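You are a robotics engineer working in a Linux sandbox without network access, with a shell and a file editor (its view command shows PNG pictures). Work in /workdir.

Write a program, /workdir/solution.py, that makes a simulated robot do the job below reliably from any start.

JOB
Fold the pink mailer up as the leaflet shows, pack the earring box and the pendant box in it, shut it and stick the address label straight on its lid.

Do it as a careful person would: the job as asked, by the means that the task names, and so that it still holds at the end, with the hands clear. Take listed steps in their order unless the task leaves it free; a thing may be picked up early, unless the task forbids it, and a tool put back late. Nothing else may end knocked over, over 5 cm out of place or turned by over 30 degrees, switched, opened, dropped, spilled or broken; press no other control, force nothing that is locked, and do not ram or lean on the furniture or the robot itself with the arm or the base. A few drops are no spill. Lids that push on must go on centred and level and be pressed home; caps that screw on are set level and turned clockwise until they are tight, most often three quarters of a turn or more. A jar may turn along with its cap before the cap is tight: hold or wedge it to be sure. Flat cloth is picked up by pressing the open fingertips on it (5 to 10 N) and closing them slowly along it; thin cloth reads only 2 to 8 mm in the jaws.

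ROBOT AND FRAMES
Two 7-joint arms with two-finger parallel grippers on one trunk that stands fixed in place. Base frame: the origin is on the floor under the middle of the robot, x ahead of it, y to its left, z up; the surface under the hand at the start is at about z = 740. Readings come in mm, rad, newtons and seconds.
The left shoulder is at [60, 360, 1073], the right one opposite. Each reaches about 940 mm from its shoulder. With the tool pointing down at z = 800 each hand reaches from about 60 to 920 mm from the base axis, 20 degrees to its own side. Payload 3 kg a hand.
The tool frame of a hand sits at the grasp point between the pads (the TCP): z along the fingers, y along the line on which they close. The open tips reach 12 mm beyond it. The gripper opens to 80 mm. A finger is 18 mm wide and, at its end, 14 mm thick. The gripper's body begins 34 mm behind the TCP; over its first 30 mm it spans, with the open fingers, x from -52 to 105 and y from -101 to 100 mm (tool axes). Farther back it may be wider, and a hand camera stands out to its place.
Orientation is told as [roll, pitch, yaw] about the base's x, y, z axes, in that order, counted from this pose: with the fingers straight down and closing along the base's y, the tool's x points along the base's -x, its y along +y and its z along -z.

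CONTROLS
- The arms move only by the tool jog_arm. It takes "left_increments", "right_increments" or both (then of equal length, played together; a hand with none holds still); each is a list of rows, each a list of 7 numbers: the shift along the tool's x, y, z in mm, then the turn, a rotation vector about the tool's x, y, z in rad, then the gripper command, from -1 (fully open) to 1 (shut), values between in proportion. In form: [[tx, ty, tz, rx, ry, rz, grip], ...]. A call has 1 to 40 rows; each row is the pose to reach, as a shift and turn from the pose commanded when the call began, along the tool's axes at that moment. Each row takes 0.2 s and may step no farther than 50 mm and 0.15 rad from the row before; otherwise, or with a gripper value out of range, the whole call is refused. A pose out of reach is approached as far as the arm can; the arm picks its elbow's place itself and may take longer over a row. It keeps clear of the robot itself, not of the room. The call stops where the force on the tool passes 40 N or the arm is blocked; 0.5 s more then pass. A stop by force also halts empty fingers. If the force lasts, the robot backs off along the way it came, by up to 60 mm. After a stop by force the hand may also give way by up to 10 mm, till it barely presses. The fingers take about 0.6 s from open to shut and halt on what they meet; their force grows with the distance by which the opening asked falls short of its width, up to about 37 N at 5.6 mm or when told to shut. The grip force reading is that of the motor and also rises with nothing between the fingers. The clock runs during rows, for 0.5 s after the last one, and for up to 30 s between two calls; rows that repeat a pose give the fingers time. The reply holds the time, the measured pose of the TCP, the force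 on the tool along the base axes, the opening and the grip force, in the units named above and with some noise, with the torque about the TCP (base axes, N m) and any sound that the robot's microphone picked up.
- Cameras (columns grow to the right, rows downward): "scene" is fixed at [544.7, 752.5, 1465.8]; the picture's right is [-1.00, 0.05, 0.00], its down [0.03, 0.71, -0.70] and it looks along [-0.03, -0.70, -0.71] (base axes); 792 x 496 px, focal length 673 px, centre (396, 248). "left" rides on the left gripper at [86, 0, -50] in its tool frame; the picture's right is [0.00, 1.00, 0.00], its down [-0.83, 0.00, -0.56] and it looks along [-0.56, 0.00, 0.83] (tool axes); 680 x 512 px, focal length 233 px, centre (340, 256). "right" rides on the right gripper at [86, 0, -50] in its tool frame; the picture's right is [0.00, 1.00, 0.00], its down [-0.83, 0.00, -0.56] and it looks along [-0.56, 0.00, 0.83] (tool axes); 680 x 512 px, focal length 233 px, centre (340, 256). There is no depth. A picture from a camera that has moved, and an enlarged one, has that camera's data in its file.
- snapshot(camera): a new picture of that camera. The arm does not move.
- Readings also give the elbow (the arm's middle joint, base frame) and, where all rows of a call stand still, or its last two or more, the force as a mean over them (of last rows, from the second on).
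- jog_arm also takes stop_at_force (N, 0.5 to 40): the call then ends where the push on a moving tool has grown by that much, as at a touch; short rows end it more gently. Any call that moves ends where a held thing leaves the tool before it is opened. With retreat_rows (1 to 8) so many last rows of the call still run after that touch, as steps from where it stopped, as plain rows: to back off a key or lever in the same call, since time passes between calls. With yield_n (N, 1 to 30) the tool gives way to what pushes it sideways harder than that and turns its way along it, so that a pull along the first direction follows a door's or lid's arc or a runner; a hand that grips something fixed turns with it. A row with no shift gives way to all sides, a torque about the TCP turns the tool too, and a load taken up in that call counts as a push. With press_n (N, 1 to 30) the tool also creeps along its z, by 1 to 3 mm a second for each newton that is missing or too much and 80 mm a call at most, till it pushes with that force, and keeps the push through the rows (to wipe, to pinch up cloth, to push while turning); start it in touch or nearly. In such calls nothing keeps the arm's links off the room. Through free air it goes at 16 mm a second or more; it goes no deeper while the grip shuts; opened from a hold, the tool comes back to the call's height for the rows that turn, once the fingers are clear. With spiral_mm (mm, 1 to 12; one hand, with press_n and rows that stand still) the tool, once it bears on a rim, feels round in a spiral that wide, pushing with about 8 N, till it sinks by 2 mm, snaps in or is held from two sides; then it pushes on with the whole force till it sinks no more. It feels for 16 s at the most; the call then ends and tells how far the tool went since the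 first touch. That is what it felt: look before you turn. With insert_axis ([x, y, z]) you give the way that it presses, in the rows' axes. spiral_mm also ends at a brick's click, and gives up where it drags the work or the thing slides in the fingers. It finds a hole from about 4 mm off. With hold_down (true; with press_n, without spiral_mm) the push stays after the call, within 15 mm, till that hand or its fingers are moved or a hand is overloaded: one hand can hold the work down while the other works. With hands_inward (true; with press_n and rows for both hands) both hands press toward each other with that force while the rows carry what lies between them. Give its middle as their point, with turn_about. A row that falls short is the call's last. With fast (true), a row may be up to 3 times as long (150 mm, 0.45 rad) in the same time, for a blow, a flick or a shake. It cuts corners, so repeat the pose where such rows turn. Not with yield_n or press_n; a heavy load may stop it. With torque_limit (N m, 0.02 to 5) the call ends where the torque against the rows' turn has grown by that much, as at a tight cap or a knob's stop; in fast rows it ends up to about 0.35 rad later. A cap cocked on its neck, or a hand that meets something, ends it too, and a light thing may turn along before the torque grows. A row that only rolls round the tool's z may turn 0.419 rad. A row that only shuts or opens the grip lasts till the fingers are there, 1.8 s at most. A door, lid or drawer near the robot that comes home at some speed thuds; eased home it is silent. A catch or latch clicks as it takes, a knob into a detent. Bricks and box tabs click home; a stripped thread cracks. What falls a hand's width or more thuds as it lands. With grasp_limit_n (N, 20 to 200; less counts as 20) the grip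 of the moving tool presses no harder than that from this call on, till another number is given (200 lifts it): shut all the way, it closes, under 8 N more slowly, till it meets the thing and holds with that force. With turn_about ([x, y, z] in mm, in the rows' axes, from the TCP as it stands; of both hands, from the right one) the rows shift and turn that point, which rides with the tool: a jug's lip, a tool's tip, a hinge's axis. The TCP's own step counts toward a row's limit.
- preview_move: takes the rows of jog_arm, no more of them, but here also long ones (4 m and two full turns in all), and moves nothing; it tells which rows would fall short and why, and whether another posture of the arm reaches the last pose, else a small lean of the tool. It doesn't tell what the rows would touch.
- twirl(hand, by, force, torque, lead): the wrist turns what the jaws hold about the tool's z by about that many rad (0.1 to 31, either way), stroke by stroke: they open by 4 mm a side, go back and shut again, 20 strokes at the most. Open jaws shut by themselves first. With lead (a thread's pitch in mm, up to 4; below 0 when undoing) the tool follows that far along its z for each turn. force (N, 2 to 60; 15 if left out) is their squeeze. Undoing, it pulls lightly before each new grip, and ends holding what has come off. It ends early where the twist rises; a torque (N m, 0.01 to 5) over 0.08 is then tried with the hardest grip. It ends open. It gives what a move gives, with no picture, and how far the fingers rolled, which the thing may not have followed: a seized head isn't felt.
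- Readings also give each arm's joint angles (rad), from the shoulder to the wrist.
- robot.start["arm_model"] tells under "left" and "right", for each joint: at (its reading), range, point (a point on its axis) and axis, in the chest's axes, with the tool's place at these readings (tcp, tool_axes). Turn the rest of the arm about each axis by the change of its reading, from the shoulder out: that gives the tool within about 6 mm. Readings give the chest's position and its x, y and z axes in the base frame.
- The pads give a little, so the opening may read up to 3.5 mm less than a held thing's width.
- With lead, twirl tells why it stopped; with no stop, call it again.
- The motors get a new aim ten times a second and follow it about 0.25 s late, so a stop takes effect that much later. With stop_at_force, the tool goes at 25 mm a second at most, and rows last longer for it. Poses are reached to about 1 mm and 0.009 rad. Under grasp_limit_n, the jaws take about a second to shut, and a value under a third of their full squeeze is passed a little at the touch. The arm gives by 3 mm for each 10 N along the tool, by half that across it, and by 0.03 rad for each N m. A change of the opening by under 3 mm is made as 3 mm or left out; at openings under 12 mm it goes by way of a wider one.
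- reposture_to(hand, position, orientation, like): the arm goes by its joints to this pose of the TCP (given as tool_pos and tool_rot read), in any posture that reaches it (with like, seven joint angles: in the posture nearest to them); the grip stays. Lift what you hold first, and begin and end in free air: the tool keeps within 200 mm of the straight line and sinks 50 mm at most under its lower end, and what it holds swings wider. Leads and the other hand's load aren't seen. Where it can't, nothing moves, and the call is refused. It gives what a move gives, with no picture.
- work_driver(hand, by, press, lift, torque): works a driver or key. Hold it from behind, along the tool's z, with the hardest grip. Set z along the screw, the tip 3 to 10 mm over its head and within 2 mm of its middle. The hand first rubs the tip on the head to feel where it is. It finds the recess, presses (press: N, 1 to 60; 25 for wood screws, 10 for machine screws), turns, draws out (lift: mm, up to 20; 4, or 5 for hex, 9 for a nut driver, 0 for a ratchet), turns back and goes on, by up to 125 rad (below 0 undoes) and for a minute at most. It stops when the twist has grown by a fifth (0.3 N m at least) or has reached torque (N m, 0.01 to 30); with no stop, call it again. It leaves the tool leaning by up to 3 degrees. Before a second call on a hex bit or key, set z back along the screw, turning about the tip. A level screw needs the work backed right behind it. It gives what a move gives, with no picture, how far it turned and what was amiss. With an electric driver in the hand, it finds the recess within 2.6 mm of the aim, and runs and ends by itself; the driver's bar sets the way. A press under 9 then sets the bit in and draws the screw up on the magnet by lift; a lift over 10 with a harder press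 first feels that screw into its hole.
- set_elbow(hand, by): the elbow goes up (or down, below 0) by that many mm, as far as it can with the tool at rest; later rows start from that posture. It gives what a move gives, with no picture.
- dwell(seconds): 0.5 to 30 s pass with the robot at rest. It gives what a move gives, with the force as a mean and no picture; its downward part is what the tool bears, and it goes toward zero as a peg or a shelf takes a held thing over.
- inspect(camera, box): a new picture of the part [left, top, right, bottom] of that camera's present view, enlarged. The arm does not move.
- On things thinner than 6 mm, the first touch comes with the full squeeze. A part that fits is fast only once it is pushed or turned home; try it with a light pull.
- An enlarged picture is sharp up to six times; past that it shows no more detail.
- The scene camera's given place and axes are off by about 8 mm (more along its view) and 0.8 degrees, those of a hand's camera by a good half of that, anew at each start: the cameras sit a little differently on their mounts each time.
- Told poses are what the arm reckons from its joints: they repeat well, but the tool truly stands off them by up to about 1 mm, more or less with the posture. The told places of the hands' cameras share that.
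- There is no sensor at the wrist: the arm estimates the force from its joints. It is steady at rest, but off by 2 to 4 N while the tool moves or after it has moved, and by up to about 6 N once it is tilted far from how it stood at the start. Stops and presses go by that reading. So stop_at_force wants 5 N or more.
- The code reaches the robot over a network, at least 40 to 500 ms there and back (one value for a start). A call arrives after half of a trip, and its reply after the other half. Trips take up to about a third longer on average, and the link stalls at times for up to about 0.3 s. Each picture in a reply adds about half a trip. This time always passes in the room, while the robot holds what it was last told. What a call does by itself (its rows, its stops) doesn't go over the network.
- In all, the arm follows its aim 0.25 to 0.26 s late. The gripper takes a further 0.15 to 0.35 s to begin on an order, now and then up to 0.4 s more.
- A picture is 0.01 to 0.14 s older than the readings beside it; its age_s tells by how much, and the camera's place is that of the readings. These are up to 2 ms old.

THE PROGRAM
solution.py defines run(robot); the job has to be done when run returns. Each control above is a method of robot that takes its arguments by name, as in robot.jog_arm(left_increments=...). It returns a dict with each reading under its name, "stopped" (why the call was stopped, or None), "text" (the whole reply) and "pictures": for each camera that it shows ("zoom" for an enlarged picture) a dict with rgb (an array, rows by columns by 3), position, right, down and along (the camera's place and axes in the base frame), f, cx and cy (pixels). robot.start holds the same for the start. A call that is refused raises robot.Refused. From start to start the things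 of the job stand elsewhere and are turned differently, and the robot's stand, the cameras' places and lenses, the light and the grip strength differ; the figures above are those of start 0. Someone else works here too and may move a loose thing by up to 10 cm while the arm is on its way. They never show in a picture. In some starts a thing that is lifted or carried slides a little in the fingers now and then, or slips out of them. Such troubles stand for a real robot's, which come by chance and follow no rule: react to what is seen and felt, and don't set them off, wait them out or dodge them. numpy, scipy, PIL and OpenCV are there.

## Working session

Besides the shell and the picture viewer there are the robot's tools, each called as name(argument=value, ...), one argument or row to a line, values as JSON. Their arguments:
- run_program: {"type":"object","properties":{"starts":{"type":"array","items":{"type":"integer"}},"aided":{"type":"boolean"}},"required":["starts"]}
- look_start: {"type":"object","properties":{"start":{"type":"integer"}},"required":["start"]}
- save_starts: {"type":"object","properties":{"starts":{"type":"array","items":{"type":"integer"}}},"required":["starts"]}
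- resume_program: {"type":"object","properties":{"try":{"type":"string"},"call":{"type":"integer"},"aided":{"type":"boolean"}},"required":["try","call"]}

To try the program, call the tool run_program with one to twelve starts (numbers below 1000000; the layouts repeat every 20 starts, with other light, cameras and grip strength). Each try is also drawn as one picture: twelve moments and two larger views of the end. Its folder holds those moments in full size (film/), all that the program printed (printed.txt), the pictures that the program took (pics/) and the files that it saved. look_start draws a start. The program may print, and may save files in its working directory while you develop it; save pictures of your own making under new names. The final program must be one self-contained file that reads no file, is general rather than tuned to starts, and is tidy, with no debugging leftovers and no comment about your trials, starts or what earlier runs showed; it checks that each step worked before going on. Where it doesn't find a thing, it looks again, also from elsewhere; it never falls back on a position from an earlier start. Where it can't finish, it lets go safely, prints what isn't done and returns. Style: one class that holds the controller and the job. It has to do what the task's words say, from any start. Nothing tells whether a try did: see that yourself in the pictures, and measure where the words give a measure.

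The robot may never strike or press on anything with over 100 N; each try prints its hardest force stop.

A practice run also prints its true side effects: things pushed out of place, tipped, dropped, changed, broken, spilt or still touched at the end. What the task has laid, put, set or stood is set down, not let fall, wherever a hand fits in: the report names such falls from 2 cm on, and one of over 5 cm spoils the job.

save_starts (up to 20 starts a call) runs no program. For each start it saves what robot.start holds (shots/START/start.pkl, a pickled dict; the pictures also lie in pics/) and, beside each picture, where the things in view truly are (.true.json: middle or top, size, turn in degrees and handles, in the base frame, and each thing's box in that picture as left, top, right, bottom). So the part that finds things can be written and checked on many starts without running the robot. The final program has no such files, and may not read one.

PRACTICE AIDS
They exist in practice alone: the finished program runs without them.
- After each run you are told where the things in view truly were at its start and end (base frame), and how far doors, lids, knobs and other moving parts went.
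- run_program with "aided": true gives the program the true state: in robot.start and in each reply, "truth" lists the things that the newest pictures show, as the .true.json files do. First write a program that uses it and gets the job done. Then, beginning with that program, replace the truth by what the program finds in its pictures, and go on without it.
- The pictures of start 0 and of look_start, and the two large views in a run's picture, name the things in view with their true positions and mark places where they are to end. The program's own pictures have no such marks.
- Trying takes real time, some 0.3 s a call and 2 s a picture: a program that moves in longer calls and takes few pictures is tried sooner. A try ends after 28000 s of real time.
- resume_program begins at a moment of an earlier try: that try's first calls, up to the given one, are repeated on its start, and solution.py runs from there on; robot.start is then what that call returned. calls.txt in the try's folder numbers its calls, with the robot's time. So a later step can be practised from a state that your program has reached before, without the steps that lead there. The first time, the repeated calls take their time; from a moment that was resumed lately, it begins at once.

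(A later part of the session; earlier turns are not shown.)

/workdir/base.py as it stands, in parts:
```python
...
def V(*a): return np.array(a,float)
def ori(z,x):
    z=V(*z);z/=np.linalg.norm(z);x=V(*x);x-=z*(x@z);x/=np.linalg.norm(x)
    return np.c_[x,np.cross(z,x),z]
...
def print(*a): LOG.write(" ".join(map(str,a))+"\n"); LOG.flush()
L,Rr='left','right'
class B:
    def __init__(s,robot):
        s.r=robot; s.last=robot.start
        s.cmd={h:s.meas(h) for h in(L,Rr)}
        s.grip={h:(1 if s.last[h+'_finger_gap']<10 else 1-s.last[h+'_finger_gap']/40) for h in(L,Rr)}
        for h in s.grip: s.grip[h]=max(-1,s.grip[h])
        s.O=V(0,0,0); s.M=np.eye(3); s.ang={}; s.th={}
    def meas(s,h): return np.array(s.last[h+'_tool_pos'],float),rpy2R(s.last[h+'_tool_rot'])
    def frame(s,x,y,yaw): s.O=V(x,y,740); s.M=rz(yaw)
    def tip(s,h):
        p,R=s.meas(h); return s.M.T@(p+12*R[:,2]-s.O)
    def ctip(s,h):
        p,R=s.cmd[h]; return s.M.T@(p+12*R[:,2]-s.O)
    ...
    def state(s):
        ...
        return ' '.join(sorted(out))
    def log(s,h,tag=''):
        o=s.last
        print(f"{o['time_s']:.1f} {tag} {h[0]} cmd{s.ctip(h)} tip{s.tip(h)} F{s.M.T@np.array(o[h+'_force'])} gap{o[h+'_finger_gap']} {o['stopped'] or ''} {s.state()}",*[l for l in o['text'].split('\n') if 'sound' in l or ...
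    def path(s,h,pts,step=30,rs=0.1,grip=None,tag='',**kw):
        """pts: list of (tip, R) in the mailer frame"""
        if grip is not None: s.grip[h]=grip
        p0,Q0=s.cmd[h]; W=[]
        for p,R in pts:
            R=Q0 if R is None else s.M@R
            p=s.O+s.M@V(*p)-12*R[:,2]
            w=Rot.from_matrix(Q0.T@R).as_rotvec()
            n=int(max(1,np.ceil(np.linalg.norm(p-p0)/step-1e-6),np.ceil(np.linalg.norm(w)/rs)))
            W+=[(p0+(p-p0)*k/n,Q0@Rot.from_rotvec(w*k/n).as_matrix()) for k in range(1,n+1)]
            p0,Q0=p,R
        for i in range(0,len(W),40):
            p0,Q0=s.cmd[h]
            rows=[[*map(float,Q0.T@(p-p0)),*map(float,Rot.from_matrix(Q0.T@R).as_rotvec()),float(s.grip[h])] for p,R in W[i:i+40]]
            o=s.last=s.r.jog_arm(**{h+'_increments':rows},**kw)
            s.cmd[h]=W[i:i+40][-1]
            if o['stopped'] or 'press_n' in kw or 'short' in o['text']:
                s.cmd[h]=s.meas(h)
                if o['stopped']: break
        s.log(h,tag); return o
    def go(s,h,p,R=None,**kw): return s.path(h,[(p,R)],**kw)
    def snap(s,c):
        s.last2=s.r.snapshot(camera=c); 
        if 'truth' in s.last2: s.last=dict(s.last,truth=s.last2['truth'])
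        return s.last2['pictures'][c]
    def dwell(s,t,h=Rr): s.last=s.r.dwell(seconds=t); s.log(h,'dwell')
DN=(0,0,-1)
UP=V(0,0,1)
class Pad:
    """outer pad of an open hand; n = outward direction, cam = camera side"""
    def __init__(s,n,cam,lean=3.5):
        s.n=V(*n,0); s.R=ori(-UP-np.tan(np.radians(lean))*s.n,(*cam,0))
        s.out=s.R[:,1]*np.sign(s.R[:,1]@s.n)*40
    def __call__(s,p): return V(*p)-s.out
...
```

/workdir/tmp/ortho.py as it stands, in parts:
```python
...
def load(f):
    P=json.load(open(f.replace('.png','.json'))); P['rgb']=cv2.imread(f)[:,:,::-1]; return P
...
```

```bash
cd /workdir; python3 - <<'E'
s=open('base.py').read()
i=s.index('    def log(s'); j=s.index('    def path(s')
s=s[:i]+'''    def log(s,h,tag=''):
        o=s.last; g=L if h==Rr else Rr
        f=lambda k:(s.M.T@np.array(o[k+'_force'])).round().astype(int)
        print(f"{o['time_s']:.0f} {tag} {h[0]}{s.ctip(h)} e{s.tip(h)-s.ctip(h)} F{f(h)} g{o[h+'_finger_gap']:.0f} oF{f(g)} {(o['stopped'] or '')[:60]} {s.state()}",*[l for l in o['text'].split('\\n') if 'sound' in l or 'heard' in l or 'short' in l])
'''+s[j:]
i=s.index('class Pad')
s=s[:i]+'''def tool(lean,cam):
    """lean: horizontal vector, length = degrees, the way the hand leans; cam: camera side"""
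    l=V(*lean,0); a=np.linalg.norm(l)
    R=ori(DN,(*cam,0))
    return R if a==0 else Rot.from_rotvec(np.cross(UP,l/a)*np.radians(a)).as_matrix()@R
def sink(R):
    """how far the rounded tip reaches below its middle"""
    sl=abs(R[2,0]); return 4*sl+5-5*np.sqrt(1-sl*sl)
class Pad:
    """outer pad of an open hand; n = outward direction, cam = camera side, side = lean toward the camera"""
    def __init__(s,n,cam,side=0,lean=3.,gap=80):
        s.n=V(*n,0); c=V(*cam,0); s.grip=1-gap/40
        s.R=Rot.from_rotvec(np.cross(UP,s.n)*np.radians(lean)).as_matrix()@tool(c[:2]*side,cam)
        s.out=s.R[:,1]*np.sign(s.R[:,1]@s.n)*gap/2-UP*(sink(s.R)+14*np.sin(np.radians(lean)))
    def __call__(s,p): return V(*p)-s.out
def hold(b,h,p,R,grip=1,z=-3,top=3,hi=90):
    k=sink(R)+top-3
    b.go(h,(*p,hi+k),R,grip=grip); b.go(h,(*p,7+k)); b.go(h,(*p,z+k),step=1.5,tag='hold')
def catch(b,h,pad,hinge,r,pre=2.0,hi=90):
    H=V(*hinge,0); at=lambda d,z: pad(H+pad.n*d+UP*z)
    b.go(h,at(r+7,hi),pad.R,grip=pad.grip); b.go(h,at(r+7,5)); b.go(h,at(r+7,-.4),step=2)
    d=r-pre+.5
    for k in range(4):
        b.go(h,at(d,-.3),step=2)
        e=(b.tip(h)-b.ctip(h))@pad.n
        if e>pre-.5: break
        d-=pre+.2-e
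    return at,d
def arc(at,d,a0,a1,da=2.5,drop=0): return [(at(d*np.cos(a),d*np.sin(a)-drop),None) for a in np.radians(np.arange(a0,a1+.01,da))]
'''
open('base.py','w').write(s)
E
cat > /tmp/x.py <<'E'
def run(robot):
    b=B(robot); b.frame(478,-8,-92.5)
    hold(b,L,(-58,123),tool((-20,0),(-1,0)),grip=-1,z=-4)
    pad=Pad((0,1),(1,0),side=20)
    at,d=catch(b,Rr,pad,(-3,221),54.5)
    b.snap(Rr)
    for a in (5,15,25,35): b.path(Rr,arc(at,d,a-2.5-5*(a>5),a))
    # edge rides up the pad, tip stays at z=30
    for x,z in ((38,31),(27,31),(15,31),(0,31),(-15,31),(-28,28),(-33,26)): b.go(Rr,at(x,z),step=4)
    b.snap(Rr)
    b.go(Rr,at(10,32),step=6); b.dwell(1)
    b.go(Rr,at(10,90)); b.snap(Rr); b.snap('scene')
E
cat base.py /tmp/x.py > solution.py
```

```text
(no output)
```

run_program(
  starts=[17],
  aided=true,
)

```text
start 17: the program ran to its end; ended at 36 s after 26 calls; force stops 1, the hardest at 40 N; side effects: order box back is still touched; order box lid is still touched; picture: runs/016_start17/film.png
truly, at the start (base frame, mm): pink mailer middle [478.0, -8.0, 741.0], turned -93.0 degrees; earring box middle [499.0, 317.0, 760.0], turned -87.0 degrees; pink mailer inside top [482.0, -8.0, 743.0], turned -93.0 degrees; pendant box middle [609.0, 323.0, 760.0], turned -87.0 degrees; address label middle [530.0, -325.0, 815.0], turned -87.0 degrees; order board middle [559.0, 320.0, 745.0], turned -87.0 degrees; label feeder middle [573.0, -323.0, 777.0], turned -87.0 degrees; pink mailer right lid wing middle [642.0, -110.0, 741.0], turned to 0.0 degrees (shut 90.0, open 0.0); pink mailer right back ear middle [557.0, -115.0, 741.0], turned to 0.0 degrees (shut 90.0, open 0.0); pink mailer left inner wall middle [486.0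, 173.0, 741.0], turned to 0.0 degrees (shut 90.0, open 0.0); pink mailer right inner wall middle [470.0, -189.0, 741.0], turned to 0.0 degrees (shut 90.0, open 0.0); pink mailer right wall top middle [472.0, -156.0, 741.0], turned to 0.0 degrees (shut 90.0, open 0.0); pink mailer right outer wall middle [473.0, -122.0, 741.0], turned to -0.0 degrees (shut 90.0, open 0.0); pink mailer lid middle [645.0, -15.0, 741.0], turned to -0.0 degrees (shut 90.0, open 0.0); pink mailer left wall top middle [485.0, 140.0, 741.0], turned to 0.0 degrees (shut 90.0, open 0.0); pink mailer back wall middle [563.0, -12.0, 741.0], turned to -0.0 degrees (shut 90.0, open 0.0)
truly, at the end (base frame, mm): pink mailer middle [477.0, -8.0, 742.0], turned -93.0 degrees; earring box middle [499.0, 317.0, 760.0], turned -87.0 degrees; pink mailer inside top [481.0, -8.0, 743.0], turned -93.0 degrees; pendant box middle [609.0, 323.0, 760.0], turned -87.0 degrees; address label middle [530.0, -325.0, 815.0], turned -87.0 degrees; pink mailer left lid wing middle [649.0, 77.0, 742.0], turned to 0.2 degrees (shut 90.0, open 0.0); pink mailer left back ear middle [565.0, 91.0, 742.0], turned to 0.0 degrees (shut 90.0, open 0.0); pink mailer back wall middle [561.0, -12.0, 741.0], turned to -0.0 degrees (shut 90.0, open 0.0); pink mailer lid middle [644.0, -17.0, 741.0], turned to 0.0 degrees (shut 90.0, open 0.0); pink mailer tuck flap middle [714.0, -21.0, 762.0], turned to 48.6 degrees (shut 90.0, open 0.0); pink mailer left outer wall middle [483.0, 106.0, 742.0], turned to 0.0 degrees (shut 90.0, open 0.0); pink mailer right lid wing middle [639.0, -111.0, 742.0], turned to 0.1 degrees (shut 90.0, open 0.0); pink mailer left wall top middle [485.0, 140.0, 742.0], turned to -0.0 degrees (shut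 90.0, open 0.0); pink mailer left inner wall middle [486.0, 173.0, 742.0], turned to -0.0 degrees (shut 90.0, open 0.0); pink mailer right back ear middle [554.0, -116.0, 742.0], turned to 0.0 degrees (shut 90.0, open 0.0); pink mailer left front ear middle [399.0, 100.0, 742.0], turned to 0.0 degrees (shut 90.0, open 0.0)
truly, parts that move: pink mailer right lid wing turns from 90 (shut) to 0 (open) degrees: 0 at the start, 0 to 0.1 on the way, 0.1 at the end; pink mailer right back ear turns from 90 (shut) to 0 (open) degrees: 0 at the start, 0 to 0 on the way, 0 at the end; pink mailer left inner wall turns from 90 (shut) to 0 (open) degrees: 0 at the start, 0 to 0 on the way, -0 at the end; pink mailer right inner wall turns from 90 (shut) to 0 (open) degrees: 0 at the start, 0 to 0 on the way, 0 at the end; pink mailer right wall top turns from 90 (shut) to 0 (open) degrees: 0 at the start, 0 to 0 on the way, 0 at the end; pink mailer right outer wall turns from 90 (shut) to 0 (open) degrees: -0 at the start, -0 to -0 on the way, 0 at the end; pink mailer lid turns from 90 (shut) to 0 (open) degrees: -0 at the start, -0 to -0 on the way, 0 at the end; pink mailer left wall top turns from 90 (shut) to 0 (open) degrees: 0 at the start, 0 to 0 on the way, -0 at the end
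```

```bash
cd /workdir; ./lg 220
```

```text
/workdir/runs/016_start17/
4 l[-58. 123. 91.7] e[ 0.1 0.1 -0.1] F[ 0 -2 1] g80 oF[0 0 0] M=478,-8,741,-93,0
5 l[-58. 123. 8.7] e[ 0.3 -0.4 -0.7] F[-1 -3 1] g80 oF[0 0 0] M=478,-8,741,-93,0
7 hold l[-58. 123. -2.3] e[0.1 0. 8.2] F[-2 -9 19] g80 oF[0 0 0] M=478,-8,742,-93,0
11 r[ -3. 242.6 94.5] e[ 0.7 0.4 -0. ] F[1 0 1] g80 oF[-2 -9 19] M=478,-8,742,-93,0
13 r[ -3. 242.6 9.5] e[0.6 0.1 0.7] F[1 0 0] g80 oF[-1 -8 17] M=478,-8,742,-93,0
14 r[ -3. 242.6 4.1] e[0.6 0. 1.8] F[ 3 -5 6] g79 oF[-1 -7 18] M=478,-8,742,-93,0
15 r[ -3. 234.1 4.2] e[0.4 0.6 1.6] F[1 3 1] g80 oF[-2 -9 19] M=478,-8,742,-93,0
16 r[ -3. 232.5 4.2] e[0.9 1.8 1.5] F[1 7 0] g80 oF[-2 -9 19] M=478,-8,742,-93,0
17 r[ -3. 232.3 9. ] e[1. 1.9 0.5] F[ 1 6 -2] g80 oF[-2 -9 19] M=478,-8,742,-93,0 tf=4
19 r[ -3. 230.7 17.8] e[ 2.1 1.8 -0.2] F[ 2 9 -2] g80 oF[-2 -9 20] M=478,-8,742,-93,0 tf=13
20 r[ -3. 227.7 26.2] e[ 2.1 2.3 -0.1] F[ 3 8 -2] g80 oF[-2 -9 20] M=478,-8,742,-93,0 tf=22
21 r[ -3. 223.2 34. ] e[2. 2.5 1. ] F[ 2 7 -1] g80 oF[-2 -9 20] M=478,-8,742,-93,0 tf=32
22 r[ -3. 219.1 35.5] e[2.1 3.7 3.1] F[2 9 2] g80 oF[-2 -9 20] M=478,-8,742,-93,0 tf=37
24 r[ -3. 208.1 35.5] e[2.3 8.2 9.6] F[ 1 15 10] g80 oF[-2 -8 20] M=478,-7,742,-93,0 tf=48
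25 r[ -3. 196.1 35.5] e[ 1.9 10.4 15.8] F[ 1 16 21] g80 oF[-2 -8 20] M=478,-7,742,-93,0 tf=60
26 r[ -3. 181.1 35.5] e[ 1.7 11.2 20.7] F[ 5 12 31] g80 oF[-2 -8 19] M=478,-7,742,-93,0 tf=76
27 r[ -3. 166.1 35.5] e[ 1.5 7.8 22.3] F[ 7 1 37] g80 oF[-1 -6 18] M=478,-7,742,-93,0 tf=96
28 r[ -2. 171.2 53.8] e[0. 0. 0.] F[ 1 0 -1] g80 oF[ 0 -2 0] stopped in row 3 (right hand): the force on the tool passed M=478,-8,742,-93,0 tf=50
31 r[ -3. 148.1 30.5] e[-0.4 0.4 2.4] F[1 1 1] g80 oF[-1 -2 1] M=477,-8,742,-93,0 tf=49
33 r[ -3. 191.1 36.5] e[ 0.3 -0.4 1.8] F[ 1 -1 -1] g80 oF[-1 -3 2] M=477,-8,742,-93,0 tf=49
35 dwell r[ -3. 191.1 36.5] e[ 0.3 -0.3 2.1] F[ 1 -1 -1] g80 oF[-1 -3 2] M=477,-8,742,-93,0 tf=49
36 r[ -3. 191.1 94.5] e[0.4 0.7 1.6] F[1 0 0] g80 oF[-2 -2 2] M=477,-8,742,-93,0 tf=49
```

```bash
cd /workdir; sed -n 10,16p runs/016_start17/calls.txt; python3 - <<'E'
s=open('base.py').read()
s=s.replace("sl=abs(R[2,0]); return 4*sl+5-5*np.sqrt(1-sl*sl)","return 8.5*abs(R[2,0])")
s+='''def roll(at,r,c,a0,a1,da=4):
    """no-slip stroke: edge on the pad c over the tip, past 90 the tip on the face"""
    out=[]
    for a in np.radians(np.linspace(a0,a1,int(np.ceil(abs(a1-a0)/da))+1)):
        q=V(np.cos(a),np.sin(a)); n=V(q[1],-q[0])*1.5
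        p=(r*q-V(0,c) if a<np.pi/2 else (r-c)*q)+n+V(0,1.5)
        out.append((at(*p),None))
    return out
'''
open('base.py','w').write(s)
E
cat > /tmp/x.py <<'E'
def run(robot):
    b=B(robot); b.frame(478,-8,-92.5)
    hold(b,L,(-58,123),tool((-20,0),(-1,0)),grip=-1,z=-3)
    pad=Pad((0,1),(1,0),side=20)
    at,d=catch(b,Rr,pad,(-3,221),54.5)
    b.snap(Rr)
    b.path(Rr,arc(at,d,2.5,47.5))
    b.path(Rr,[(at(47,33),None),(at(58,25),None)],step=4)
    b.go(Rr,at(58,1),step=6)
    a=b.ang['tf']
    r=53; c=r*np.sin(np.radians(a))+1.5-1
    c=min(c,17)
    for top in (60,80,100,120,140,160):
        b.path(Rr,roll(at,r,c,a,top))
        b.path(Rr,roll(at,r,c,top,max(a,top-65)))
        a=b.ang['tf']-3
    b.snap(Rr)
E
cat base.py /tmp/x.py > solution.py
```

```text
10 17.2 s jog_arm
11 18.6 s jog_arm
12 20.0 s jog_arm
13 21.3 s jog_arm
14 22.3 s jog_arm
15 23.5 s jog_arm
16 24.7 s jog_arm
```

run_program(
  starts=[17],
  aided=true,
)

```text
start 17: the program ran to its end; ended at 75 s after 25 calls; force stops 0; side effects: order box back is still touched; order box flap is still touched; picture: runs/017_start17/film.png
truly, at the start (base frame, mm): pink mailer middle [478.0, -8.0, 741.0], turned -93.0 degrees; earring box middle [499.0, 317.0, 760.0], turned -87.0 degrees; pink mailer inside top [482.0, -8.0, 743.0], turned -93.0 degrees; pendant box middle [609.0, 323.0, 760.0], turned -87.0 degrees; address label middle [530.0, -325.0, 815.0], turned -87.0 degrees; order board middle [559.0, 320.0, 745.0], turned -87.0 degrees; label feeder middle [573.0, -323.0, 777.0], turned -87.0 degrees; pink mailer right lid wing middle [642.0, -110.0, 741.0], turned to 0.0 degrees (shut 90.0, open 0.0); pink mailer right back ear middle [557.0, -115.0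, 741.0], turned to 0.0 degrees (shut 90.0, open 0.0); pink mailer left inner wall middle [486.0, 173.0, 741.0], turned to 0.0 degrees (shut 90.0, open 0.0); pink mailer right inner wall middle [470.0, -189.0, 741.0], turned to 0.0 degrees (shut 90.0, open 0.0); pink mailer right wall top middle [472.0, -156.0, 741.0], turned to 0.0 degrees (shut 90.0, open 0.0); pink mailer right outer wall middle [473.0, -122.0, 741.0], turned to -0.0 degrees (shut 90.0, open 0.0); pink mailer lid middle [645.0, -15.0, 741.0], turned to -0.0 degrees (shut 90.0, open 0.0); pink mailer left wall top middle [485.0, 140.0, 741.0], turned to 0.0 degrees (shut 90.0, open 0.0); pink mailer back wall middle [563.0, -12.0, 741.0], turned to -0.0 degrees (shut 90.0, open 0.0)
truly, at the end (base frame, mm): pink mailer middle [479.0, -7.0, 742.0], turned -93.0 degrees; earring box middle [499.0, 317.0, 760.0], turned -87.0 degrees; pink mailer inside top [483.0, -8.0, 743.0], turned -93.0 degrees; pendant box middle [609.0, 323.0, 760.0], turned -87.0 degrees; address label middle [530.0, -325.0, 815.0], turned -87.0 degrees; pink mailer tuck flap middle [677.0, -19.0, 758.0], turned to 143.5 degrees (shut 90.0, open 0.0); pink mailer left lid wing middle [652.0, 77.0, 742.0], turned to 0.1 degrees (shut 90.0, open 0.0); pink mailer left back ear middle [568.0, 91.0, 742.0], turned to 0.1 degrees (shut 90.0, open 0.0); pink mailer lid middle [646.0, -17.0, 741.0], turned to -0.0 degrees (shut 90.0, open 0.0); pink mailer back wall middle [563.0, -12.0, 742.0], turned to -0.0 degrees (shut 90.0, open 0.0); pink mailer right lid wing middle [641.0, -111.0, 742.0], turned to 0.0 degrees (shut 90.0, open 0.0); pink mailer left outer wall middle [486.0, 106.0, 742.0], turned to 0.0 degrees (shut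 90.0, open 0.0); pink mailer left wall top middle [488.0, 140.0, 742.0], turned to -0.0 degrees (shut 90.0, open 0.0); pink mailer right back ear middle [556.0, -116.0, 742.0], turned to 0.0 degrees (shut 90.0, open 0.0); pink mailer left inner wall middle [489.0, 173.0, 742.0], turned to -0.0 degrees (shut 90.0, open 0.0); pink mailer left front ear middle [402.0, 101.0, 742.0], turned to 0.0 degrees (shut 90.0, open 0.0)
truly, parts that move: pink mailer right lid wing turns from 90 (shut) to 0 (open) degrees: 0 at the start, 0 to 0 on the way, 0 at the end; pink mailer right back ear turns from 90 (shut) to 0 (open) degrees: 0 at the start, 0 to 0 on the way, 0 at the end; pink mailer left inner wall turns from 90 (shut) to 0 (open) degrees: 0 at the start, 0 to 0 on the way, -0 at the end; pink mailer right inner wall turns from 90 (shut) to 0 (open) degrees: 0 at the start, 0 to 0 on the way, 0 at the end; pink mailer right wall top turns from 90 (shut) to 0 (open) degrees: 0 at the start, 0 to 0 on the way, 0 at the end; pink mailer right outer wall turns from 90 (shut) to 0 (open) degrees: -0 at the start, -0 to -0 on the way, -0 at the end; pink mailer lid turns from 90 (shut) to 0 (open) degrees: -0 at the start, -0 to -0 on the way, -0 at the end; pink mailer left wall top turns from 90 (shut) to 0 (open) degrees: 0 at the start, 0 to 0 on the way, -0 at the end
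```

```bash
cd /workdir; ./lg 220
```

```text
/workdir/runs/017_start17/
4 l[-58. 123. 92.9] e[0.4 0.3 0.5] F[ 0 -2 1] g80 oF[0 0 0] M=478,-8,741,-93,0
5 l[-58. 123. 9.9] e[0.3 0.5 0.2] F[-2 -2 2] g80 oF[0 0 0] M=478,-8,741,-93,0
7 hold l[-58. 123. -0.1] e[-0.1 0.1 5.9] F[-3 -6 14] g80 oF[0 0 0] M=478,-8,742,-93,0
11 r[ -3. 242.6 95.7] e[ 0.3 -0.1 0.1] F[1 1 2] g80 oF[-2 -5 14] M=478,-8,742,-93,0
12 r[ -3. 242.6 10.7] e[ 0.6 -0.3 0.4] F[ 1 0 -1] g80 oF[-3 -6 14] M=478,-8,742,-93,0
13 r[ -3. 242.6 5.3] e[ 0.5 -0.3 0.7] F[2 0 0] g80 oF[-3 -6 14] M=479,-8,742,-93,0
15 r[ -3. 234.1 5.4] e[0.3 0.7 0.7] F[1 3 0] g80 oF[-3 -6 14] M=479,-8,742,-93,0
16 r[ -3. 232.5 5.4] e[1.3 1.8 0.5] F[1 6 0] g80 oF[-2 -6 14] M=478,-8,742,-93,0
20 r[ -3. 215.8 43.7] e[ 0.3 -0.4 0.4] F[1 1 0] g80 oF[-2 -5 14] M=478,-8,742,-93,0 tf=2
22 r[ -3. 239.1 30.7] e[ 0.5 -0.3 0.5] F[1 0 0] g80 oF[-2 -6 15] M=478,-8,742,-93,0 tf=2
24 r[ -3. 239.1 6.7] e[-0.2 -0.1 -0.1] F[0 0 1] g80 oF[-2 -5 14] M=478,-8,742,-93,0 tf=2
28 r[ -3. 208.9 49.7] e[0.6 1.8 1.4] F[1 5 0] g80 oF[-1 -5 14] M=478,-8,742,-93,0 tf=56
31 r[ -3. 234.1 5.2] e[ 0.3 -0.5 0.9] F[1 1 1] g80 oF[-1 -5 14] M=478,-8,742,-93,0 tf=21
35 r[ -3. 191.7 56.4] e[ 0.4 -0.1 0.3] F[0 3 0] g80 oF[-1 -5 14] M=478,-8,742,-93,0 tf=78
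39 r[ -3. 232. 19.1] e[-0.2 -0.4 0. ] F[2 0 0] g80 oF[-1 -5 15] M=478,-8,742,-93,0 tf=38
44 r[ -3. 173.8 57. ] e[-0. 0.4 0.5] F[ 2 4 -1] g80 oF[-1 -5 14] M=478,-8,742,-93,0 tf=97
48 r[ -3. 225.3 33.7] e[ 0.2 -0.3 0.4] F[1 1 1] g80 oF[-1 -5 15] M=478,-8,742,-93,0 tf=49
52 r[ -3. 157.2 51.5] e[-0.1 0.2 1.3] F[0 3 0] g80 oF[-1 -4 13] M=478,-8,742,-93,0 tf=117
56 r[ -3. 212.7 47.1] e[-0.3 -0.4 0.1] F[2 0 0] g80 oF[-1 -4 13] M=478,-8,742,-93,0 tf=59
61 r[ -3. 143.5 40.7] e[0. 2.4 3. ] F[0 6 5] g80 oF[-1 -5 14] M=478,-8,742,-93,0 tf=133
66 r[ -3. 196.2 55.3] e[ 0.4 -0.5 0.2] F[1 1 0] g80 oF[-1 -5 14] M=478,-8,742,-93,0 tf=74
71 r[ -3. 134.3 25.8] e[0. 4.3 9.2] F[ 2 4 17] g80 oF[-3 -7 15] M=478,-8,742,-93,0 tf=145
75 r[ -3. 178.2 57.4] e[ 0. -0.6 0.1] F[2 0 0] g80 oF[-3 -8 16] M=479,-7,742,-93,0 tf=144
```

```bash
cd /workdir; sed -n 17,24p runs/017_start17/calls.txt; cat > /tmp/x.py <<'E'
def run(robot):
    b=B(robot); b.frame(478,-8,-92.5); b.grip={L:-1,Rr:-1}
    b.go(L,(-58,123,0),step=2)
    pad=Pad((0,1),(1,0),side=20)
    H=V(-3,221,0); at=lambda d,z: pad(H+pad.n*d+UP*z)
    r=53;c=2.3
    b.snap(Rr)
    b.dwell(10)
    b.path(Rr,roll(at,r,c,120,40)); b.dwell(5)
    for k in range(2):
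        b.path(Rr,roll(at,r,c,40,120))
        b.path(Rr,roll(at,r,c,120,40))
    b.path(Rr,roll(at,r,c,40,120)); b.dwell(25)
    b.path(Rr,roll(at,r,c,120,40)); b.dwell(10)
E
cat base.py /tmp/x.py > solution.py
```

```text
17 43.5 s jog_arm
18 47.7 s jog_arm
19 52.2 s jog_arm
20 56.4 s jog_arm
21 61.4 s jog_arm
22 65.6 s jog_arm
23 71.0 s jog_arm
24 75.1 s jog_arm
```

resume_program(
  try="017_start17",
  call=19,
  aided=true,
)

```text
start 17: the program ran to its end; ended at 139 s after 13 calls; force stops 0; side effects: order box back is still touched; order box lid is still touched; picture: runs/018_start17/film.png
truly, at the start (base frame, mm): pink mailer middle [478.0, -8.0, 741.0], turned -93.0 degrees; earring box middle [499.0, 317.0, 760.0], turned -87.0 degrees; pink mailer inside top [482.0, -8.0, 743.0], turned -93.0 degrees; pendant box middle [609.0, 323.0, 760.0], turned -87.0 degrees; address label middle [530.0, -325.0, 815.0], turned -87.0 degrees; order board middle [559.0, 320.0, 745.0], turned -87.0 degrees; label feeder middle [573.0, -323.0, 777.0], turned -87.0 degrees; pink mailer right lid wing middle [642.0, -110.0, 741.0], turned to 0.0 degrees (shut 90.0, open 0.0); pink mailer right back ear middle [557.0, -115.0, 741.0], turned to 0.0 degrees (shut 90.0, open 0.0); pink mailer left inner wall middle [486.0, 173.0, 741.0], turned to 0.0 degrees (shut 90.0, open 0.0); pink mailer right inner wall middle [470.0, -189.0, 741.0], turned to 0.0 degrees (shut 90.0, open 0.0); pink mailer right wall top middle [472.0, -156.0, 741.0], turned to 0.0 degrees (shut 90.0, open 0.0); pink mailer right outer wall middle [473.0, -122.0, 741.0], turned to -0.0 degrees (shut 90.0, open 0.0); pink mailer lid middle [645.0, -15.0, 741.0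], turned to -0.0 degrees (shut 90.0, open 0.0); pink mailer left wall top middle [485.0, 140.0, 741.0], turned to 0.0 degrees (shut 90.0, open 0.0); pink mailer back wall middle [563.0, -12.0, 741.0], turned to -0.0 degrees (shut 90.0, open 0.0)
truly, at the end (base frame, mm): pink mailer middle [479.0, -8.0, 742.0], turned -93.0 degrees; earring box middle [499.0, 317.0, 760.0], turned -87.0 degrees; pink mailer inside top [483.0, -8.0, 743.0], turned -93.0 degrees; pendant box middle [609.0, 323.0, 760.0], turned -87.0 degrees; address label middle [530.0, -325.0, 815.0], turned -87.0 degrees; pink mailer tuck flap middle [707.0, -20.0, 767.0], turned to 69.9 degrees (shut 90.0, open 0.0); pink mailer left lid wing middle [651.0, 78.0, 742.0], turned to 0.1 degrees (shut 90.0, open 0.0); pink mailer left back ear middle [567.0, 91.0, 742.0], turned to 0.1 degrees (shut 90.0, open 0.0); pink mailer lid middle [646.0, -17.0, 741.0], turned to 0.0 degrees (shut 90.0, open 0.0); pink mailer back wall middle [563.0, -12.0, 741.0], turned to -0.0 degrees (shut 90.0, open 0.0); pink mailer right lid wing middle [641.0, -111.0, 742.0], turned to 0.0 degrees (shut 90.0, open 0.0); pink mailer left outer wall middle [484.0, 106.0, 742.0], turned to 0.0 degrees (shut 90.0, open 0.0); pink mailer left wall top middle [486.0, 140.0, 742.0], turned to -0.0 degrees (shut 90.0, open 0.0); pink mailer right back ear middle [556.0, -116.0, 742.0], turned to 0.0 degrees (shut 90.0, open 0.0); pink mailer left inner wall middle [488.0, 173.0, 742.0], turned to -0.0 degrees (shut 90.0, open 0.0); pink mailer left front ear middle [401.0, 100.0, 742.0], turned to 0.0 degrees (shut 90.0, open 0.0)
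truly, parts that move: pink mailer right lid wing turns from 90 (shut) to 0 (open) degrees: 0 at the start, 0 to 0 on the way, 0 at the end; pink mailer right back ear turns from 90 (shut) to 0 (open) degrees: 0 at the start, 0 to 0 on the way, 0 at the end; pink mailer left inner wall turns from 90 (shut) to 0 (open) degrees: 0 at the start, 0 to 0 on the way, -0 at the end; pink mailer right inner wall turns from 90 (shut) to 0 (open) degrees: 0 at the start, 0 to 0 on the way, 0 at the end; pink mailer right wall top turns from 90 (shut) to 0 (open) degrees: 0 at the start, 0 to 0 on the way, 0 at the end; pink mailer right outer wall turns from 90 (shut) to 0 (open) degrees: -0 at the start, -0 to -0 on the way, -0 at the end; pink mailer lid turns from 90 (shut) to 0 (open) degrees: -0 at the start, -0 to -0 on the way, 0 at the end; pink mailer left wall top turns from 90 (shut) to 0 (open) degrees: 0 at the start, 0 to 0 on the way, -0 at the end
```

```bash
cd /workdir; ./lg 220
```

```text
/workdir/runs/018_start17/
53 l[-58. 123. 0.] e[0.4 0.6 5.5] F[-3 -9 27] g80 oF[0 3 1] M=478,-8,742,-93,0 tf=117
64 dwell r[ -3.1 157.5 52.7] e[ 0. -0.2 -0.2] F[0 3 0] g80 oF[-3 -8 26] M=478,-8,742,-93,0 tf=118
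69 r[ -3. 222.6 37.8] e[ 0.3 -0.8 -0.9] F[2 1 0] g80 oF[-3 -8 27] M=478,-8,742,-93,0 tf=69
74 dwell r[ -3. 222.6 37.8] e[ 0.4 -0.7 -0.8] F[2 1 0] g80 oF[-2 -8 26] M=478,-8,742,-93,0 tf=69
79 r[ -3. 157. 51.9] e[ 0.2 0.1 -0.3] F[2 3 1] g80 oF[-2 -8 26] M=478,-8,742,-93,0 tf=118
84 r[ -3. 222.6 37.8] e[-0.1 -0.9 -0.5] F[1 0 0] g80 oF[-2 -8 26] M=478,-8,742,-93,0 tf=69
89 r[ -3. 157. 51.9] e[ 0.2 0.2 -0.4] F[ 3 4 -1] g80 oF[-3 -8 26] M=478,-8,742,-93,0 tf=118
94 r[ -3. 222.6 37.8] e[ 0.1 -0.4 -0.3] F[2 0 1] g80 oF[-2 -8 27] M=478,-8,742,-93,0 tf=70
98 r[ -3. 157. 51.9] e[0.2 0.2 0.1] F[1 3 2] g80 oF[-2 -7 26] M=478,-8,742,-93,0 tf=118
124 dwell r[ -3. 157. 51.9] e[ 0.2 0.1 -0.1] F[1 3 2] g80 oF[-2 -7 26] M=479,-8,742,-93,0 tf=118
129 r[ -3. 222.6 37.8] e[ 0.4 -0.6 -1. ] F[1 0 0] g80 oF[-2 -7 26] M=479,-8,742,-93,0 tf=70
139 dwell r[ -3. 222.6 37.8] e[ 0.4 -0.7 -1.1] F[1 0 0] g80 oF[-2 -7 26] M=479,-8,742,-93,0 tf=70
```

```bash
cd /workdir; cat > /tmp/x.py <<'E'
def run(robot):
    b=B(robot); b.frame(478,-8,-92.5); b.grip={L:-1,Rr:-1}
    pad=Pad((0,1),(1,0),side=20)
    H=V(-3,221,0); at=lambda d,z: pad(H+pad.n*d+UP*z)
    r=53;c=2.3
    b.snap(Rr)
    b.path(Rr,roll(at,r,c,120,55))
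    b.go(L,(-58,123,12),step=4); b.go(L,(-58,105,12)); b.go(L,(-58,105,0),step=1.5)
    a=55
    for top in (135,150,165):
        b.path(Rr,roll(at,r,c,a,top,5)); b.dwell(2)
        a=top-65
        b.path(Rr,roll(at,r,c,top,a,5))
        b.path(Rr,roll(at,r,c,a,top,5)); b.dwell(8)
        b.path(Rr,roll(at,r,c,top,a,5))
E
cat base.py /tmp/x.py > solution.py
```

```text
(no output)
```

resume_program(
  try="017_start17",
  call=19,
  aided=true,
)

```text
start 17: the program ran to its end; ended at 136 s after 23 calls; force stops 0; side effects: order box is still touched; order box back is still touched; order box lid is still touched; order box flap is still touched; picture: runs/019_start17/film.png
truly, at the start (base frame, mm): pink mailer middle [478.0, -8.0, 741.0], turned -93.0 degrees; earring box middle [499.0, 317.0, 760.0], turned -87.0 degrees; pink mailer inside top [482.0, -8.0, 743.0], turned -93.0 degrees; pendant box middle [609.0, 323.0, 760.0], turned -87.0 degrees; address label middle [530.0, -325.0, 815.0], turned -87.0 degrees; order board middle [559.0, 320.0, 745.0], turned -87.0 degrees; label feeder middle [573.0, -323.0, 777.0], turned -87.0 degrees; pink mailer right lid wing middle [642.0, -110.0, 741.0], turned to 0.0 degrees (shut 90.0, open 0.0); pink mailer right back ear middle [557.0, -115.0, 741.0], turned to 0.0 degrees (shut 90.0, open 0.0); pink mailer left inner wall middle [486.0, 173.0, 741.0], turned to 0.0 degrees (shut 90.0, open 0.0); pink mailer right inner wall middle [470.0, -189.0, 741.0], turned to 0.0 degrees (shut 90.0, open 0.0); pink mailer right wall top middle [472.0, -156.0, 741.0], turned to 0.0 degrees (shut 90.0, open 0.0); pink mailer right outer wall middle [473.0, -122.0, 741.0], turned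 to -0.0 degrees (shut 90.0, open 0.0); pink mailer lid middle [645.0, -15.0, 741.0], turned to -0.0 degrees (shut 90.0, open 0.0); pink mailer left wall top middle [485.0, 140.0, 741.0], turned to 0.0 degrees (shut 90.0, open 0.0); pink mailer back wall middle [563.0, -12.0, 741.0], turned to -0.0 degrees (shut 90.0, open 0.0)
truly, at the end (base frame, mm): pink mailer middle [479.0, -8.0, 742.0], turned -93.0 degrees; pink mailer inside top [483.0, -8.0, 743.0], turned -93.0 degrees; pendant box middle [609.0, 323.0, 760.0], turned -87.0 degrees; address label middle [530.0, -325.0, 815.0], turned -87.0 degrees; pink mailer left back ear middle [567.0, 91.0, 742.0], turned to 0.1 degrees (shut 90.0, open 0.0); pink mailer tuck flap middle [693.0, -19.0, 768.0], turned to 99.7 degrees (shut 90.0, open 0.0); pink mailer lid middle [646.0, -16.0, 741.0], turned to 0.0 degrees (shut 90.0, open 0.0); pink mailer back wall middle [563.0, -12.0, 741.0], turned to -0.0 degrees (shut 90.0, open 0.0); pink mailer left lid wing middle [651.0, 78.0, 742.0], turned to 0.1 degrees (shut 90.0, open 0.0); pink mailer right lid wing middle [641.0, -111.0, 742.0], turned to 0.0 degrees (shut 90.0, open 0.0); pink mailer left outer wall middle [484.0, 106.0, 742.0], turned to 0.0 degrees (shut 90.0, open 0.0); pink mailer left wall top middle [486.0, 140.0, 742.0], turned to -0.0 degrees (shut 90.0, open 0.0); pink mailer right back ear middle [556.0, -116.0, 742.0], turned to 0.0 degrees (shut 90.0, open 0.0); pink mailer left inner wall middle [488.0, 173.0, 742.0], turned to -0.0 degrees (shut 90.0, open 0.0); pink mailer left front ear middle [401.0, 100.0, 742.0], turned to 0.0 degrees (shut 90.0, open 0.0); pink mailer front wall middle [394.0, -3.0, 742.0], turned to -0.0 degrees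 (shut 90.0, open 0.0)
truly, parts that move: pink mailer right lid wing turns from 90 (shut) to 0 (open) degrees: 0 at the start, 0 to 0 on the way, 0 at the end; pink mailer right back ear turns from 90 (shut) to 0 (open) degrees: 0 at the start, 0 to 0 on the way, 0 at the end; pink mailer left inner wall turns from 90 (shut) to 0 (open) degrees: 0 at the start, 0 to 0 on the way, -0 at the end; pink mailer right inner wall turns from 90 (shut) to 0 (open) degrees: 0 at the start, 0 to 0 on the way, 0 at the end; pink mailer right wall top turns from 90 (shut) to 0 (open) degrees: 0 at the start, 0 to 0 on the way, 0 at the end; pink mailer right outer wall turns from 90 (shut) to 0 (open) degrees: -0 at the start, -0 to -0 on the way, -0 at the end; pink mailer lid turns from 90 (shut) to 0 (open) degrees: -0 at the start, -0 to -0 on the way, 0 at the end; pink mailer left wall top turns from 90 (shut) to 0 (open) degrees: 0 at the start, 0 to 0 on the way, -0 at the end
```

```bash
cd /workdir; ./lg 220
```

```text
/workdir/runs/019_start17/
56 r[ -3. 212.7 47.5] e[-0.1 -0.5 -1.4] F[2 0 0] g80 oF[-1 -5 14] M=478,-8,742,-93,0 tf=60
58 l[-58. 123. 12.] e[-0.1 -0.3 -5.7] F[1 0 2] g80 oF[1 0 0] M=478,-8,742,-93,0 tf=60
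58 l[-58. 105. 12.] e[-0.9 -0.1 -5.8] F[0 0 1] g80 oF[1 0 0] M=478,-8,742,-93,0 tf=60
60 l[-58. 105. 0.] e[ 0. -0.4 5.6] F[-2 -8 28] g80 oF[1 0 0] M=478,-8,742,-93,0 tf=60
64 r[ -3. 146.3 44.1] e[-0. -0.1 0.1] F[1 2 2] g80 oF[-3 -9 29] M=478,-8,742,-93,0 tf=133
67 dwell r[ -3. 146.3 44.1] e[ 0.1 -0.2 -0.2] F[0 2 1] g80 oF[-2 -8 28] M=478,-8,742,-93,0 tf=133
70 r[ -3. 200.6 54.2] e[ 0.3 -1.1 -0.9] F[1 1 0] g80 oF[-2 -7 28] M=478,-8,742,-93,0 tf=74
74 r[ -3. 146.3 44.1] e[-0.1 -0.4 -0.2] F[2 1 1] g80 oF[-2 -7 27] M=478,-8,742,-93,0 tf=134
82 dwell r[ -3. 146.3 44.1] e[ 0.1 -0.3 -0.2] F[1 1 2] g80 oF[-2 -7 27] M=478,-8,742,-93,0 tf=134
86 r[ -3. 200.6 54.2] e[-0. -0.7 -0.8] F[0 1 0] g80 oF[-2 -7 27] M=478,-8,742,-93,0 tf=79
90 r[ -3. 137.9 33.9] e[ 0.3 -0.8 -0.6] F[1 1 3] g80 oF[-2 -6 27] M=478,-8,742,-93,0 tf=149
92 dwell r[ -3. 137.9 33.9] e[ 0.3 -0.6 -0.4] F[0 2 3] g80 oF[-2 -6 27] M=478,-8,742,-93,0 tf=149
96 r[ -3. 187.2 57.6] e[ 0.1 -0.2 -0.6] F[ 1 1 -1] g80 oF[ 0 -7 27] M=478,-8,742,-93,0 tf=86
99 r[ -3. 137.9 33.9] e[ 0.4 -0.1 -0.4] F[0 3 1] g80 oF[-1 -7 27] M=478,-8,742,-93,0 tf=149
108 dwell r[ -3. 137.9 33.9] e[ 0.5 -0.2 -0.5] F[0 3 2] g80 oF[-1 -6 27] M=478,-8,742,-93,0 tf=149
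111 r[ -3. 187.2 57.6] e[ 0.3 -0.8 -0.8] F[2 1 0] g80 oF[-1 -6 27] M=478,-8,742,-93,0 tf=89
115 r[ -3. 132.5 21.8] e[ 0.6 -0.7 0.1] F[1 3 1] g80 oF[-1 -6 27] M=478,-8,742,-93,0 tf=164
118 dwell r[ -3. 132.5 21.8] e[ 0.2 -0.7 -0.2] F[0 3 2] g80 oF[-1 -6 27] M=478,-8,742,-93,0 tf=164
121 r[ -3. 173.7 57.4] e[ 0.7 -1.3 -0.9] F[ 0 1 -1] g80 oF[ 0 -6 26] M=478,-8,742,-93,0 tf=100
124 r[ -3. 132.5 21.8] e[ 0.4 -0.6 -0.5] F[2 0 2] g80 oF[-1 -6 26] M=478,-8,742,-93,0 tf=165
133 dwell r[ -3. 132.5 21.8] e[ 0.3 -0.6 -0.2] F[1 2 2] g80 oF[ 0 -6 27] M=478,-8,742,-93,0 tf=164
136 r[ -3. 173.7 57.4] e[ 0.3 -0.8 -0.4] F[1 0 0] g80 oF[ 0 -6 27] M=479,-8,742,-93,0 tf=100
```

```bash
cd /workdir; head -3 runs/019_start17/calls.txt; tail -2 runs/019_start17/calls.txt
```

```text
1 4.0 s jog_arm
2 5.2 s jog_arm
3 7.1 s jog_arm
41 132.9 s dwell
42 136.3 s jog_arm
```

```bash
cd /workdir; python3 - <<'E'
s=open('base.py').read()
s=s.replace("s.r=robot; s.last=robot.start","s.r=Count(robot); s.last=robot.start; s.hist={}")
s=s.replace("        s.O=V(0,0,0); s.M=np.eye(3); s.ang={}; s.th={}\n","""        s.O=V(0,0,0); s.M=np.eye(3); s.ang={}; s.th={}
        if RESUME:
            s.cmd,s.grip,s.O,s.M,s.ang,s.r.n=pickle.loads(bytes.fromhex(RESUME))
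    def save(s):
        s.hist[s.r.n]=pickle.dumps((s.cmd,s.grip,s.O,s.M,s.ang,s.r.n)).hex(); pickle.dump(s.hist,open('hist.pkl','wb'))
""")
s=s.replace("class B:","""class Count:
    def __init__(s,r): s.r=r; s.n=0
    def __getattr__(s,k):
        def f(**kw):
            o=getattr(s.r,k)(**kw); s.n+=1; return o
        return f
class B:""")
s=s.replace("""        print(f"{o['time_s']:.0f} {tag}""","""        s.state(); s.save()
        print(f"#{s.r.n} {o['time_s']:.0f} {tag}""")
s=s.replace("        return s.last2['pictures'][c]","        s.save(); return s.last2['pictures'][c]")
s=s.replace("    def go(s,h","""    def both(s,pl,pr,grip=(None,None),tag='',**kw):
        \"\"\"rows (tip,R) for both hands, one row each\"\"\"
        for h,g in zip((L,Rr),grip):
            if g is not None: s.grip[h]=g
        for i in range(0,len(pl),40):
            arg={}
            for h,pts in((L,pl),(Rr,pr)):
                p0,Q0=s.cmd[h]; rows=[]; Q=Q0
                for p,R in pts[i:i+40]:
                    Q=Q if R is None else s.M@R
                    p=s.O+s.M@V(*p)-12*Q[:,2]
                    rows.append([*map(float,Q0.T@(p-p0)),*map(float,Rot.from_matrix(Q0.T@Q).as_rotvec()),float(s.grip[h])])
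                arg[h+'_increments']=rows; s.cmd[h]=(p,Q)
            o=s.last=s.r.jog_arm(**arg,**kw)
            if o['stopped'] or 'short' in o['text']:
                s.cmd={h:s.meas(h) for h in(L,Rr)}; break
        s.log(L,tag); s.log(Rr,tag); return o
    def go(s,h""")
s=s.replace("""                s.cmd[h]=s.meas(h)
                if o['stopped']: break""","""                s.cmd[h]=s.meas(h)
                if o['stopped']:
                    if 'force' in o['stopped']: s.cmd={k:s.meas(k) for k in(L,Rr)}
                    break""")
open('base.py','w').write(s)
open('mk','w').write('''#!/usr/bin/env python3
import sys,pickle,glob
r=None
if len(sys.argv)>1: r=pickle.load(open(glob.glob(f'runs/{int(sys.argv[1]):03d}_*')[0]+'/hist.pkl','rb'))[int(sys.argv[2])]
open('solution.py','w').write(f'RESUME={r!r}\\n'+open('base.py').read()+open('/tmp/x.py').read())
''')
E
chmod +x mk
cat > /tmp/x.py <<'E'
def run(robot):
    b=B(robot); b.r.n=42; b.frame(478.5,-8,-92.5); b.grip={L:-1,Rr:-1}
    b.go(L,(-58,105,40),step=10); b.go(L,(-58,105,100))
    hold(b,L,(0,-25),ori(DN,(0,-1,0)),grip=-1,z=-2)
    b.go(Rr,(-3,185,60),step=6); b.go(Rr,(-3,185,100))
    b.go(Rr,(0,216,100),tool((0,-8),(1,0)),grip=0)
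    b.go(Rr,(0,216,36),step=15); b.snap(Rr)
    b.go(Rr,(0,216,36),grip=1); b.snap('scene')
    for a in (15,30,45,60,75,90):
        pts=[((0,216-61.6*(1-np.cos(t)),36+61.6*np.sin(t)*min(1,t/.2)),None) for t in np.radians(np.arange(a-12.5,a+1,2.5))]
        if b.path(Rr,pts)['stopped']: break
    b.snap(Rr); b.snap(L)
E
./mk
```

```text
(no output)
```

resume_program(
  try="019_start17",
  call=42,
  aided=true,
)

```text
start 17: the program ran to its end; ended at 163 s after 20 calls; force stops 2, the hardest at 109 N; side effects: order box is still touched; order box flap is still touched; picture: runs/020_start17/film.png
truly, at the start (base frame, mm): pink mailer middle [478.0, -8.0, 741.0], turned -93.0 degrees; earring box middle [499.0, 317.0, 760.0], turned -87.0 degrees; pink mailer inside top [482.0, -8.0, 743.0], turned -93.0 degrees; pendant box middle [609.0, 323.0, 760.0], turned -87.0 degrees; address label middle [530.0, -325.0, 815.0], turned -87.0 degrees; order board middle [559.0, 320.0, 745.0], turned -87.0 degrees; label feeder middle [573.0, -323.0, 777.0], turned -87.0 degrees; pink mailer right lid wing middle [642.0, -110.0, 741.0], turned to 0.0 degrees (shut 90.0, open 0.0); pink mailer right back ear middle [557.0, -115.0, 741.0], turned to 0.0 degrees (shut 90.0, open 0.0); pink mailer left inner wall middle [486.0, 173.0, 741.0], turned to 0.0 degrees (shut 90.0, open 0.0); pink mailer right inner wall middle [470.0, -189.0, 741.0], turned to 0.0 degrees (shut 90.0, open 0.0); pink mailer right wall top middle [472.0, -156.0, 741.0], turned to 0.0 degrees (shut 90.0, open 0.0); pink mailer right outer wall middle [473.0, -122.0, 741.0], turned to -0.0 degrees (shut 90.0, open 0.0); pink mailer lid middle [645.0, -15.0,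 741.0], turned to -0.0 degrees (shut 90.0, open 0.0); pink mailer left wall top middle [485.0, 140.0, 741.0], turned to 0.0 degrees (shut 90.0, open 0.0); pink mailer back wall middle [563.0, -12.0, 741.0], turned to -0.0 degrees (shut 90.0, open 0.0)
truly, at the end (base frame, mm): pink mailer middle [428.0, -6.0, 742.0], turned -93.0 degrees; earring box middle [499.0, 317.0, 760.0], turned -87.0 degrees; pink mailer inside top [432.0, -7.0, 744.0], turned -93.0 degrees; pendant box middle [609.0, 323.0, 760.0], turned -87.0 degrees; address label middle [530.0, -325.0, 815.0], turned -87.0 degrees; pink mailer tuck flap middle [635.0, -18.0, 829.0], turned to 66.3 degrees (shut 90.0, open 0.0); pink mailer back wall middle [512.0, -11.0, 750.0], turned to 14.0 degrees (shut 90.0, open 0.0); pink mailer lid middle [589.0, -15.0, 780.0], turned to 10.7 degrees (shut 90.0, open 0.0); pink mailer front wall middle [344.0, -2.0, 742.0], turned to 0.7 degrees (shut 90.0, open 0.0); pink mailer left outer wall middle [435.0, 108.0, 742.0], turned to 0.1 degrees (shut 90.0, open 0.0); pink mailer right outer wall middle [422.0, -120.0, 742.0], turned to 0.1 degrees (shut 90.0, open 0.0); pink mailer left back ear middle [516.0, 93.0, 750.0], turned to 0.1 degrees (shut 90.0, open 0.0); pink mailer right back ear middle [505.0, -114.0, 750.0], turned to 0.0 degrees (shut 90.0, open 0.0); pink mailer right lid wing middle [584.0, -109.0, 780.0], turned to 0.0 degrees (shut 90.0, open 0.0); pink mailer left lid wing middle [594.0, 79.0, 780.0], turned to 0.1 degrees (shut 90.0, open 0.0); pink mailer left wall top middle [436.0, 141.0, 742.0], turned to -0.0 degrees (shut 90.0, open 0.0)
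truly, parts that move: pink mailer right lid wing turns from 90 (shut) to 0 (open) degrees: 0 at the start, 0 to 0 on the way, 0 at the end; pink mailer right back ear turns from 90 (shut) to 0 (open) degrees: 0 at the start, 0 to 0 on the way, 0 at the end; pink mailer left inner wall turns from 90 (shut) to 0 (open) degrees: 0 at the start, 0 to 0 on the way, -0 at the end; pink mailer right inner wall turns from 90 (shut) to 0 (open) degrees: 0 at the start, 0 to 0 on the way, 0 at the end; pink mailer right wall top turns from 90 (shut) to 0 (open) degrees: 0 at the start, 0 to 0 on the way, 0 at the end; pink mailer right outer wall turns from 90 (shut) to 0 (open) degrees: -0 at the start, -0 to 0.3 on the way, 0.1 at the end; pink mailer lid turns from 90 (shut) to 0 (open) degrees: -0 at the start, -0 to 10.7 on the way, 10.7 at the end; pink mailer left wall top turns from 90 (shut) to 0 (open) degrees: 0 at the start, 0 to 0 on the way, -0 at the end
```

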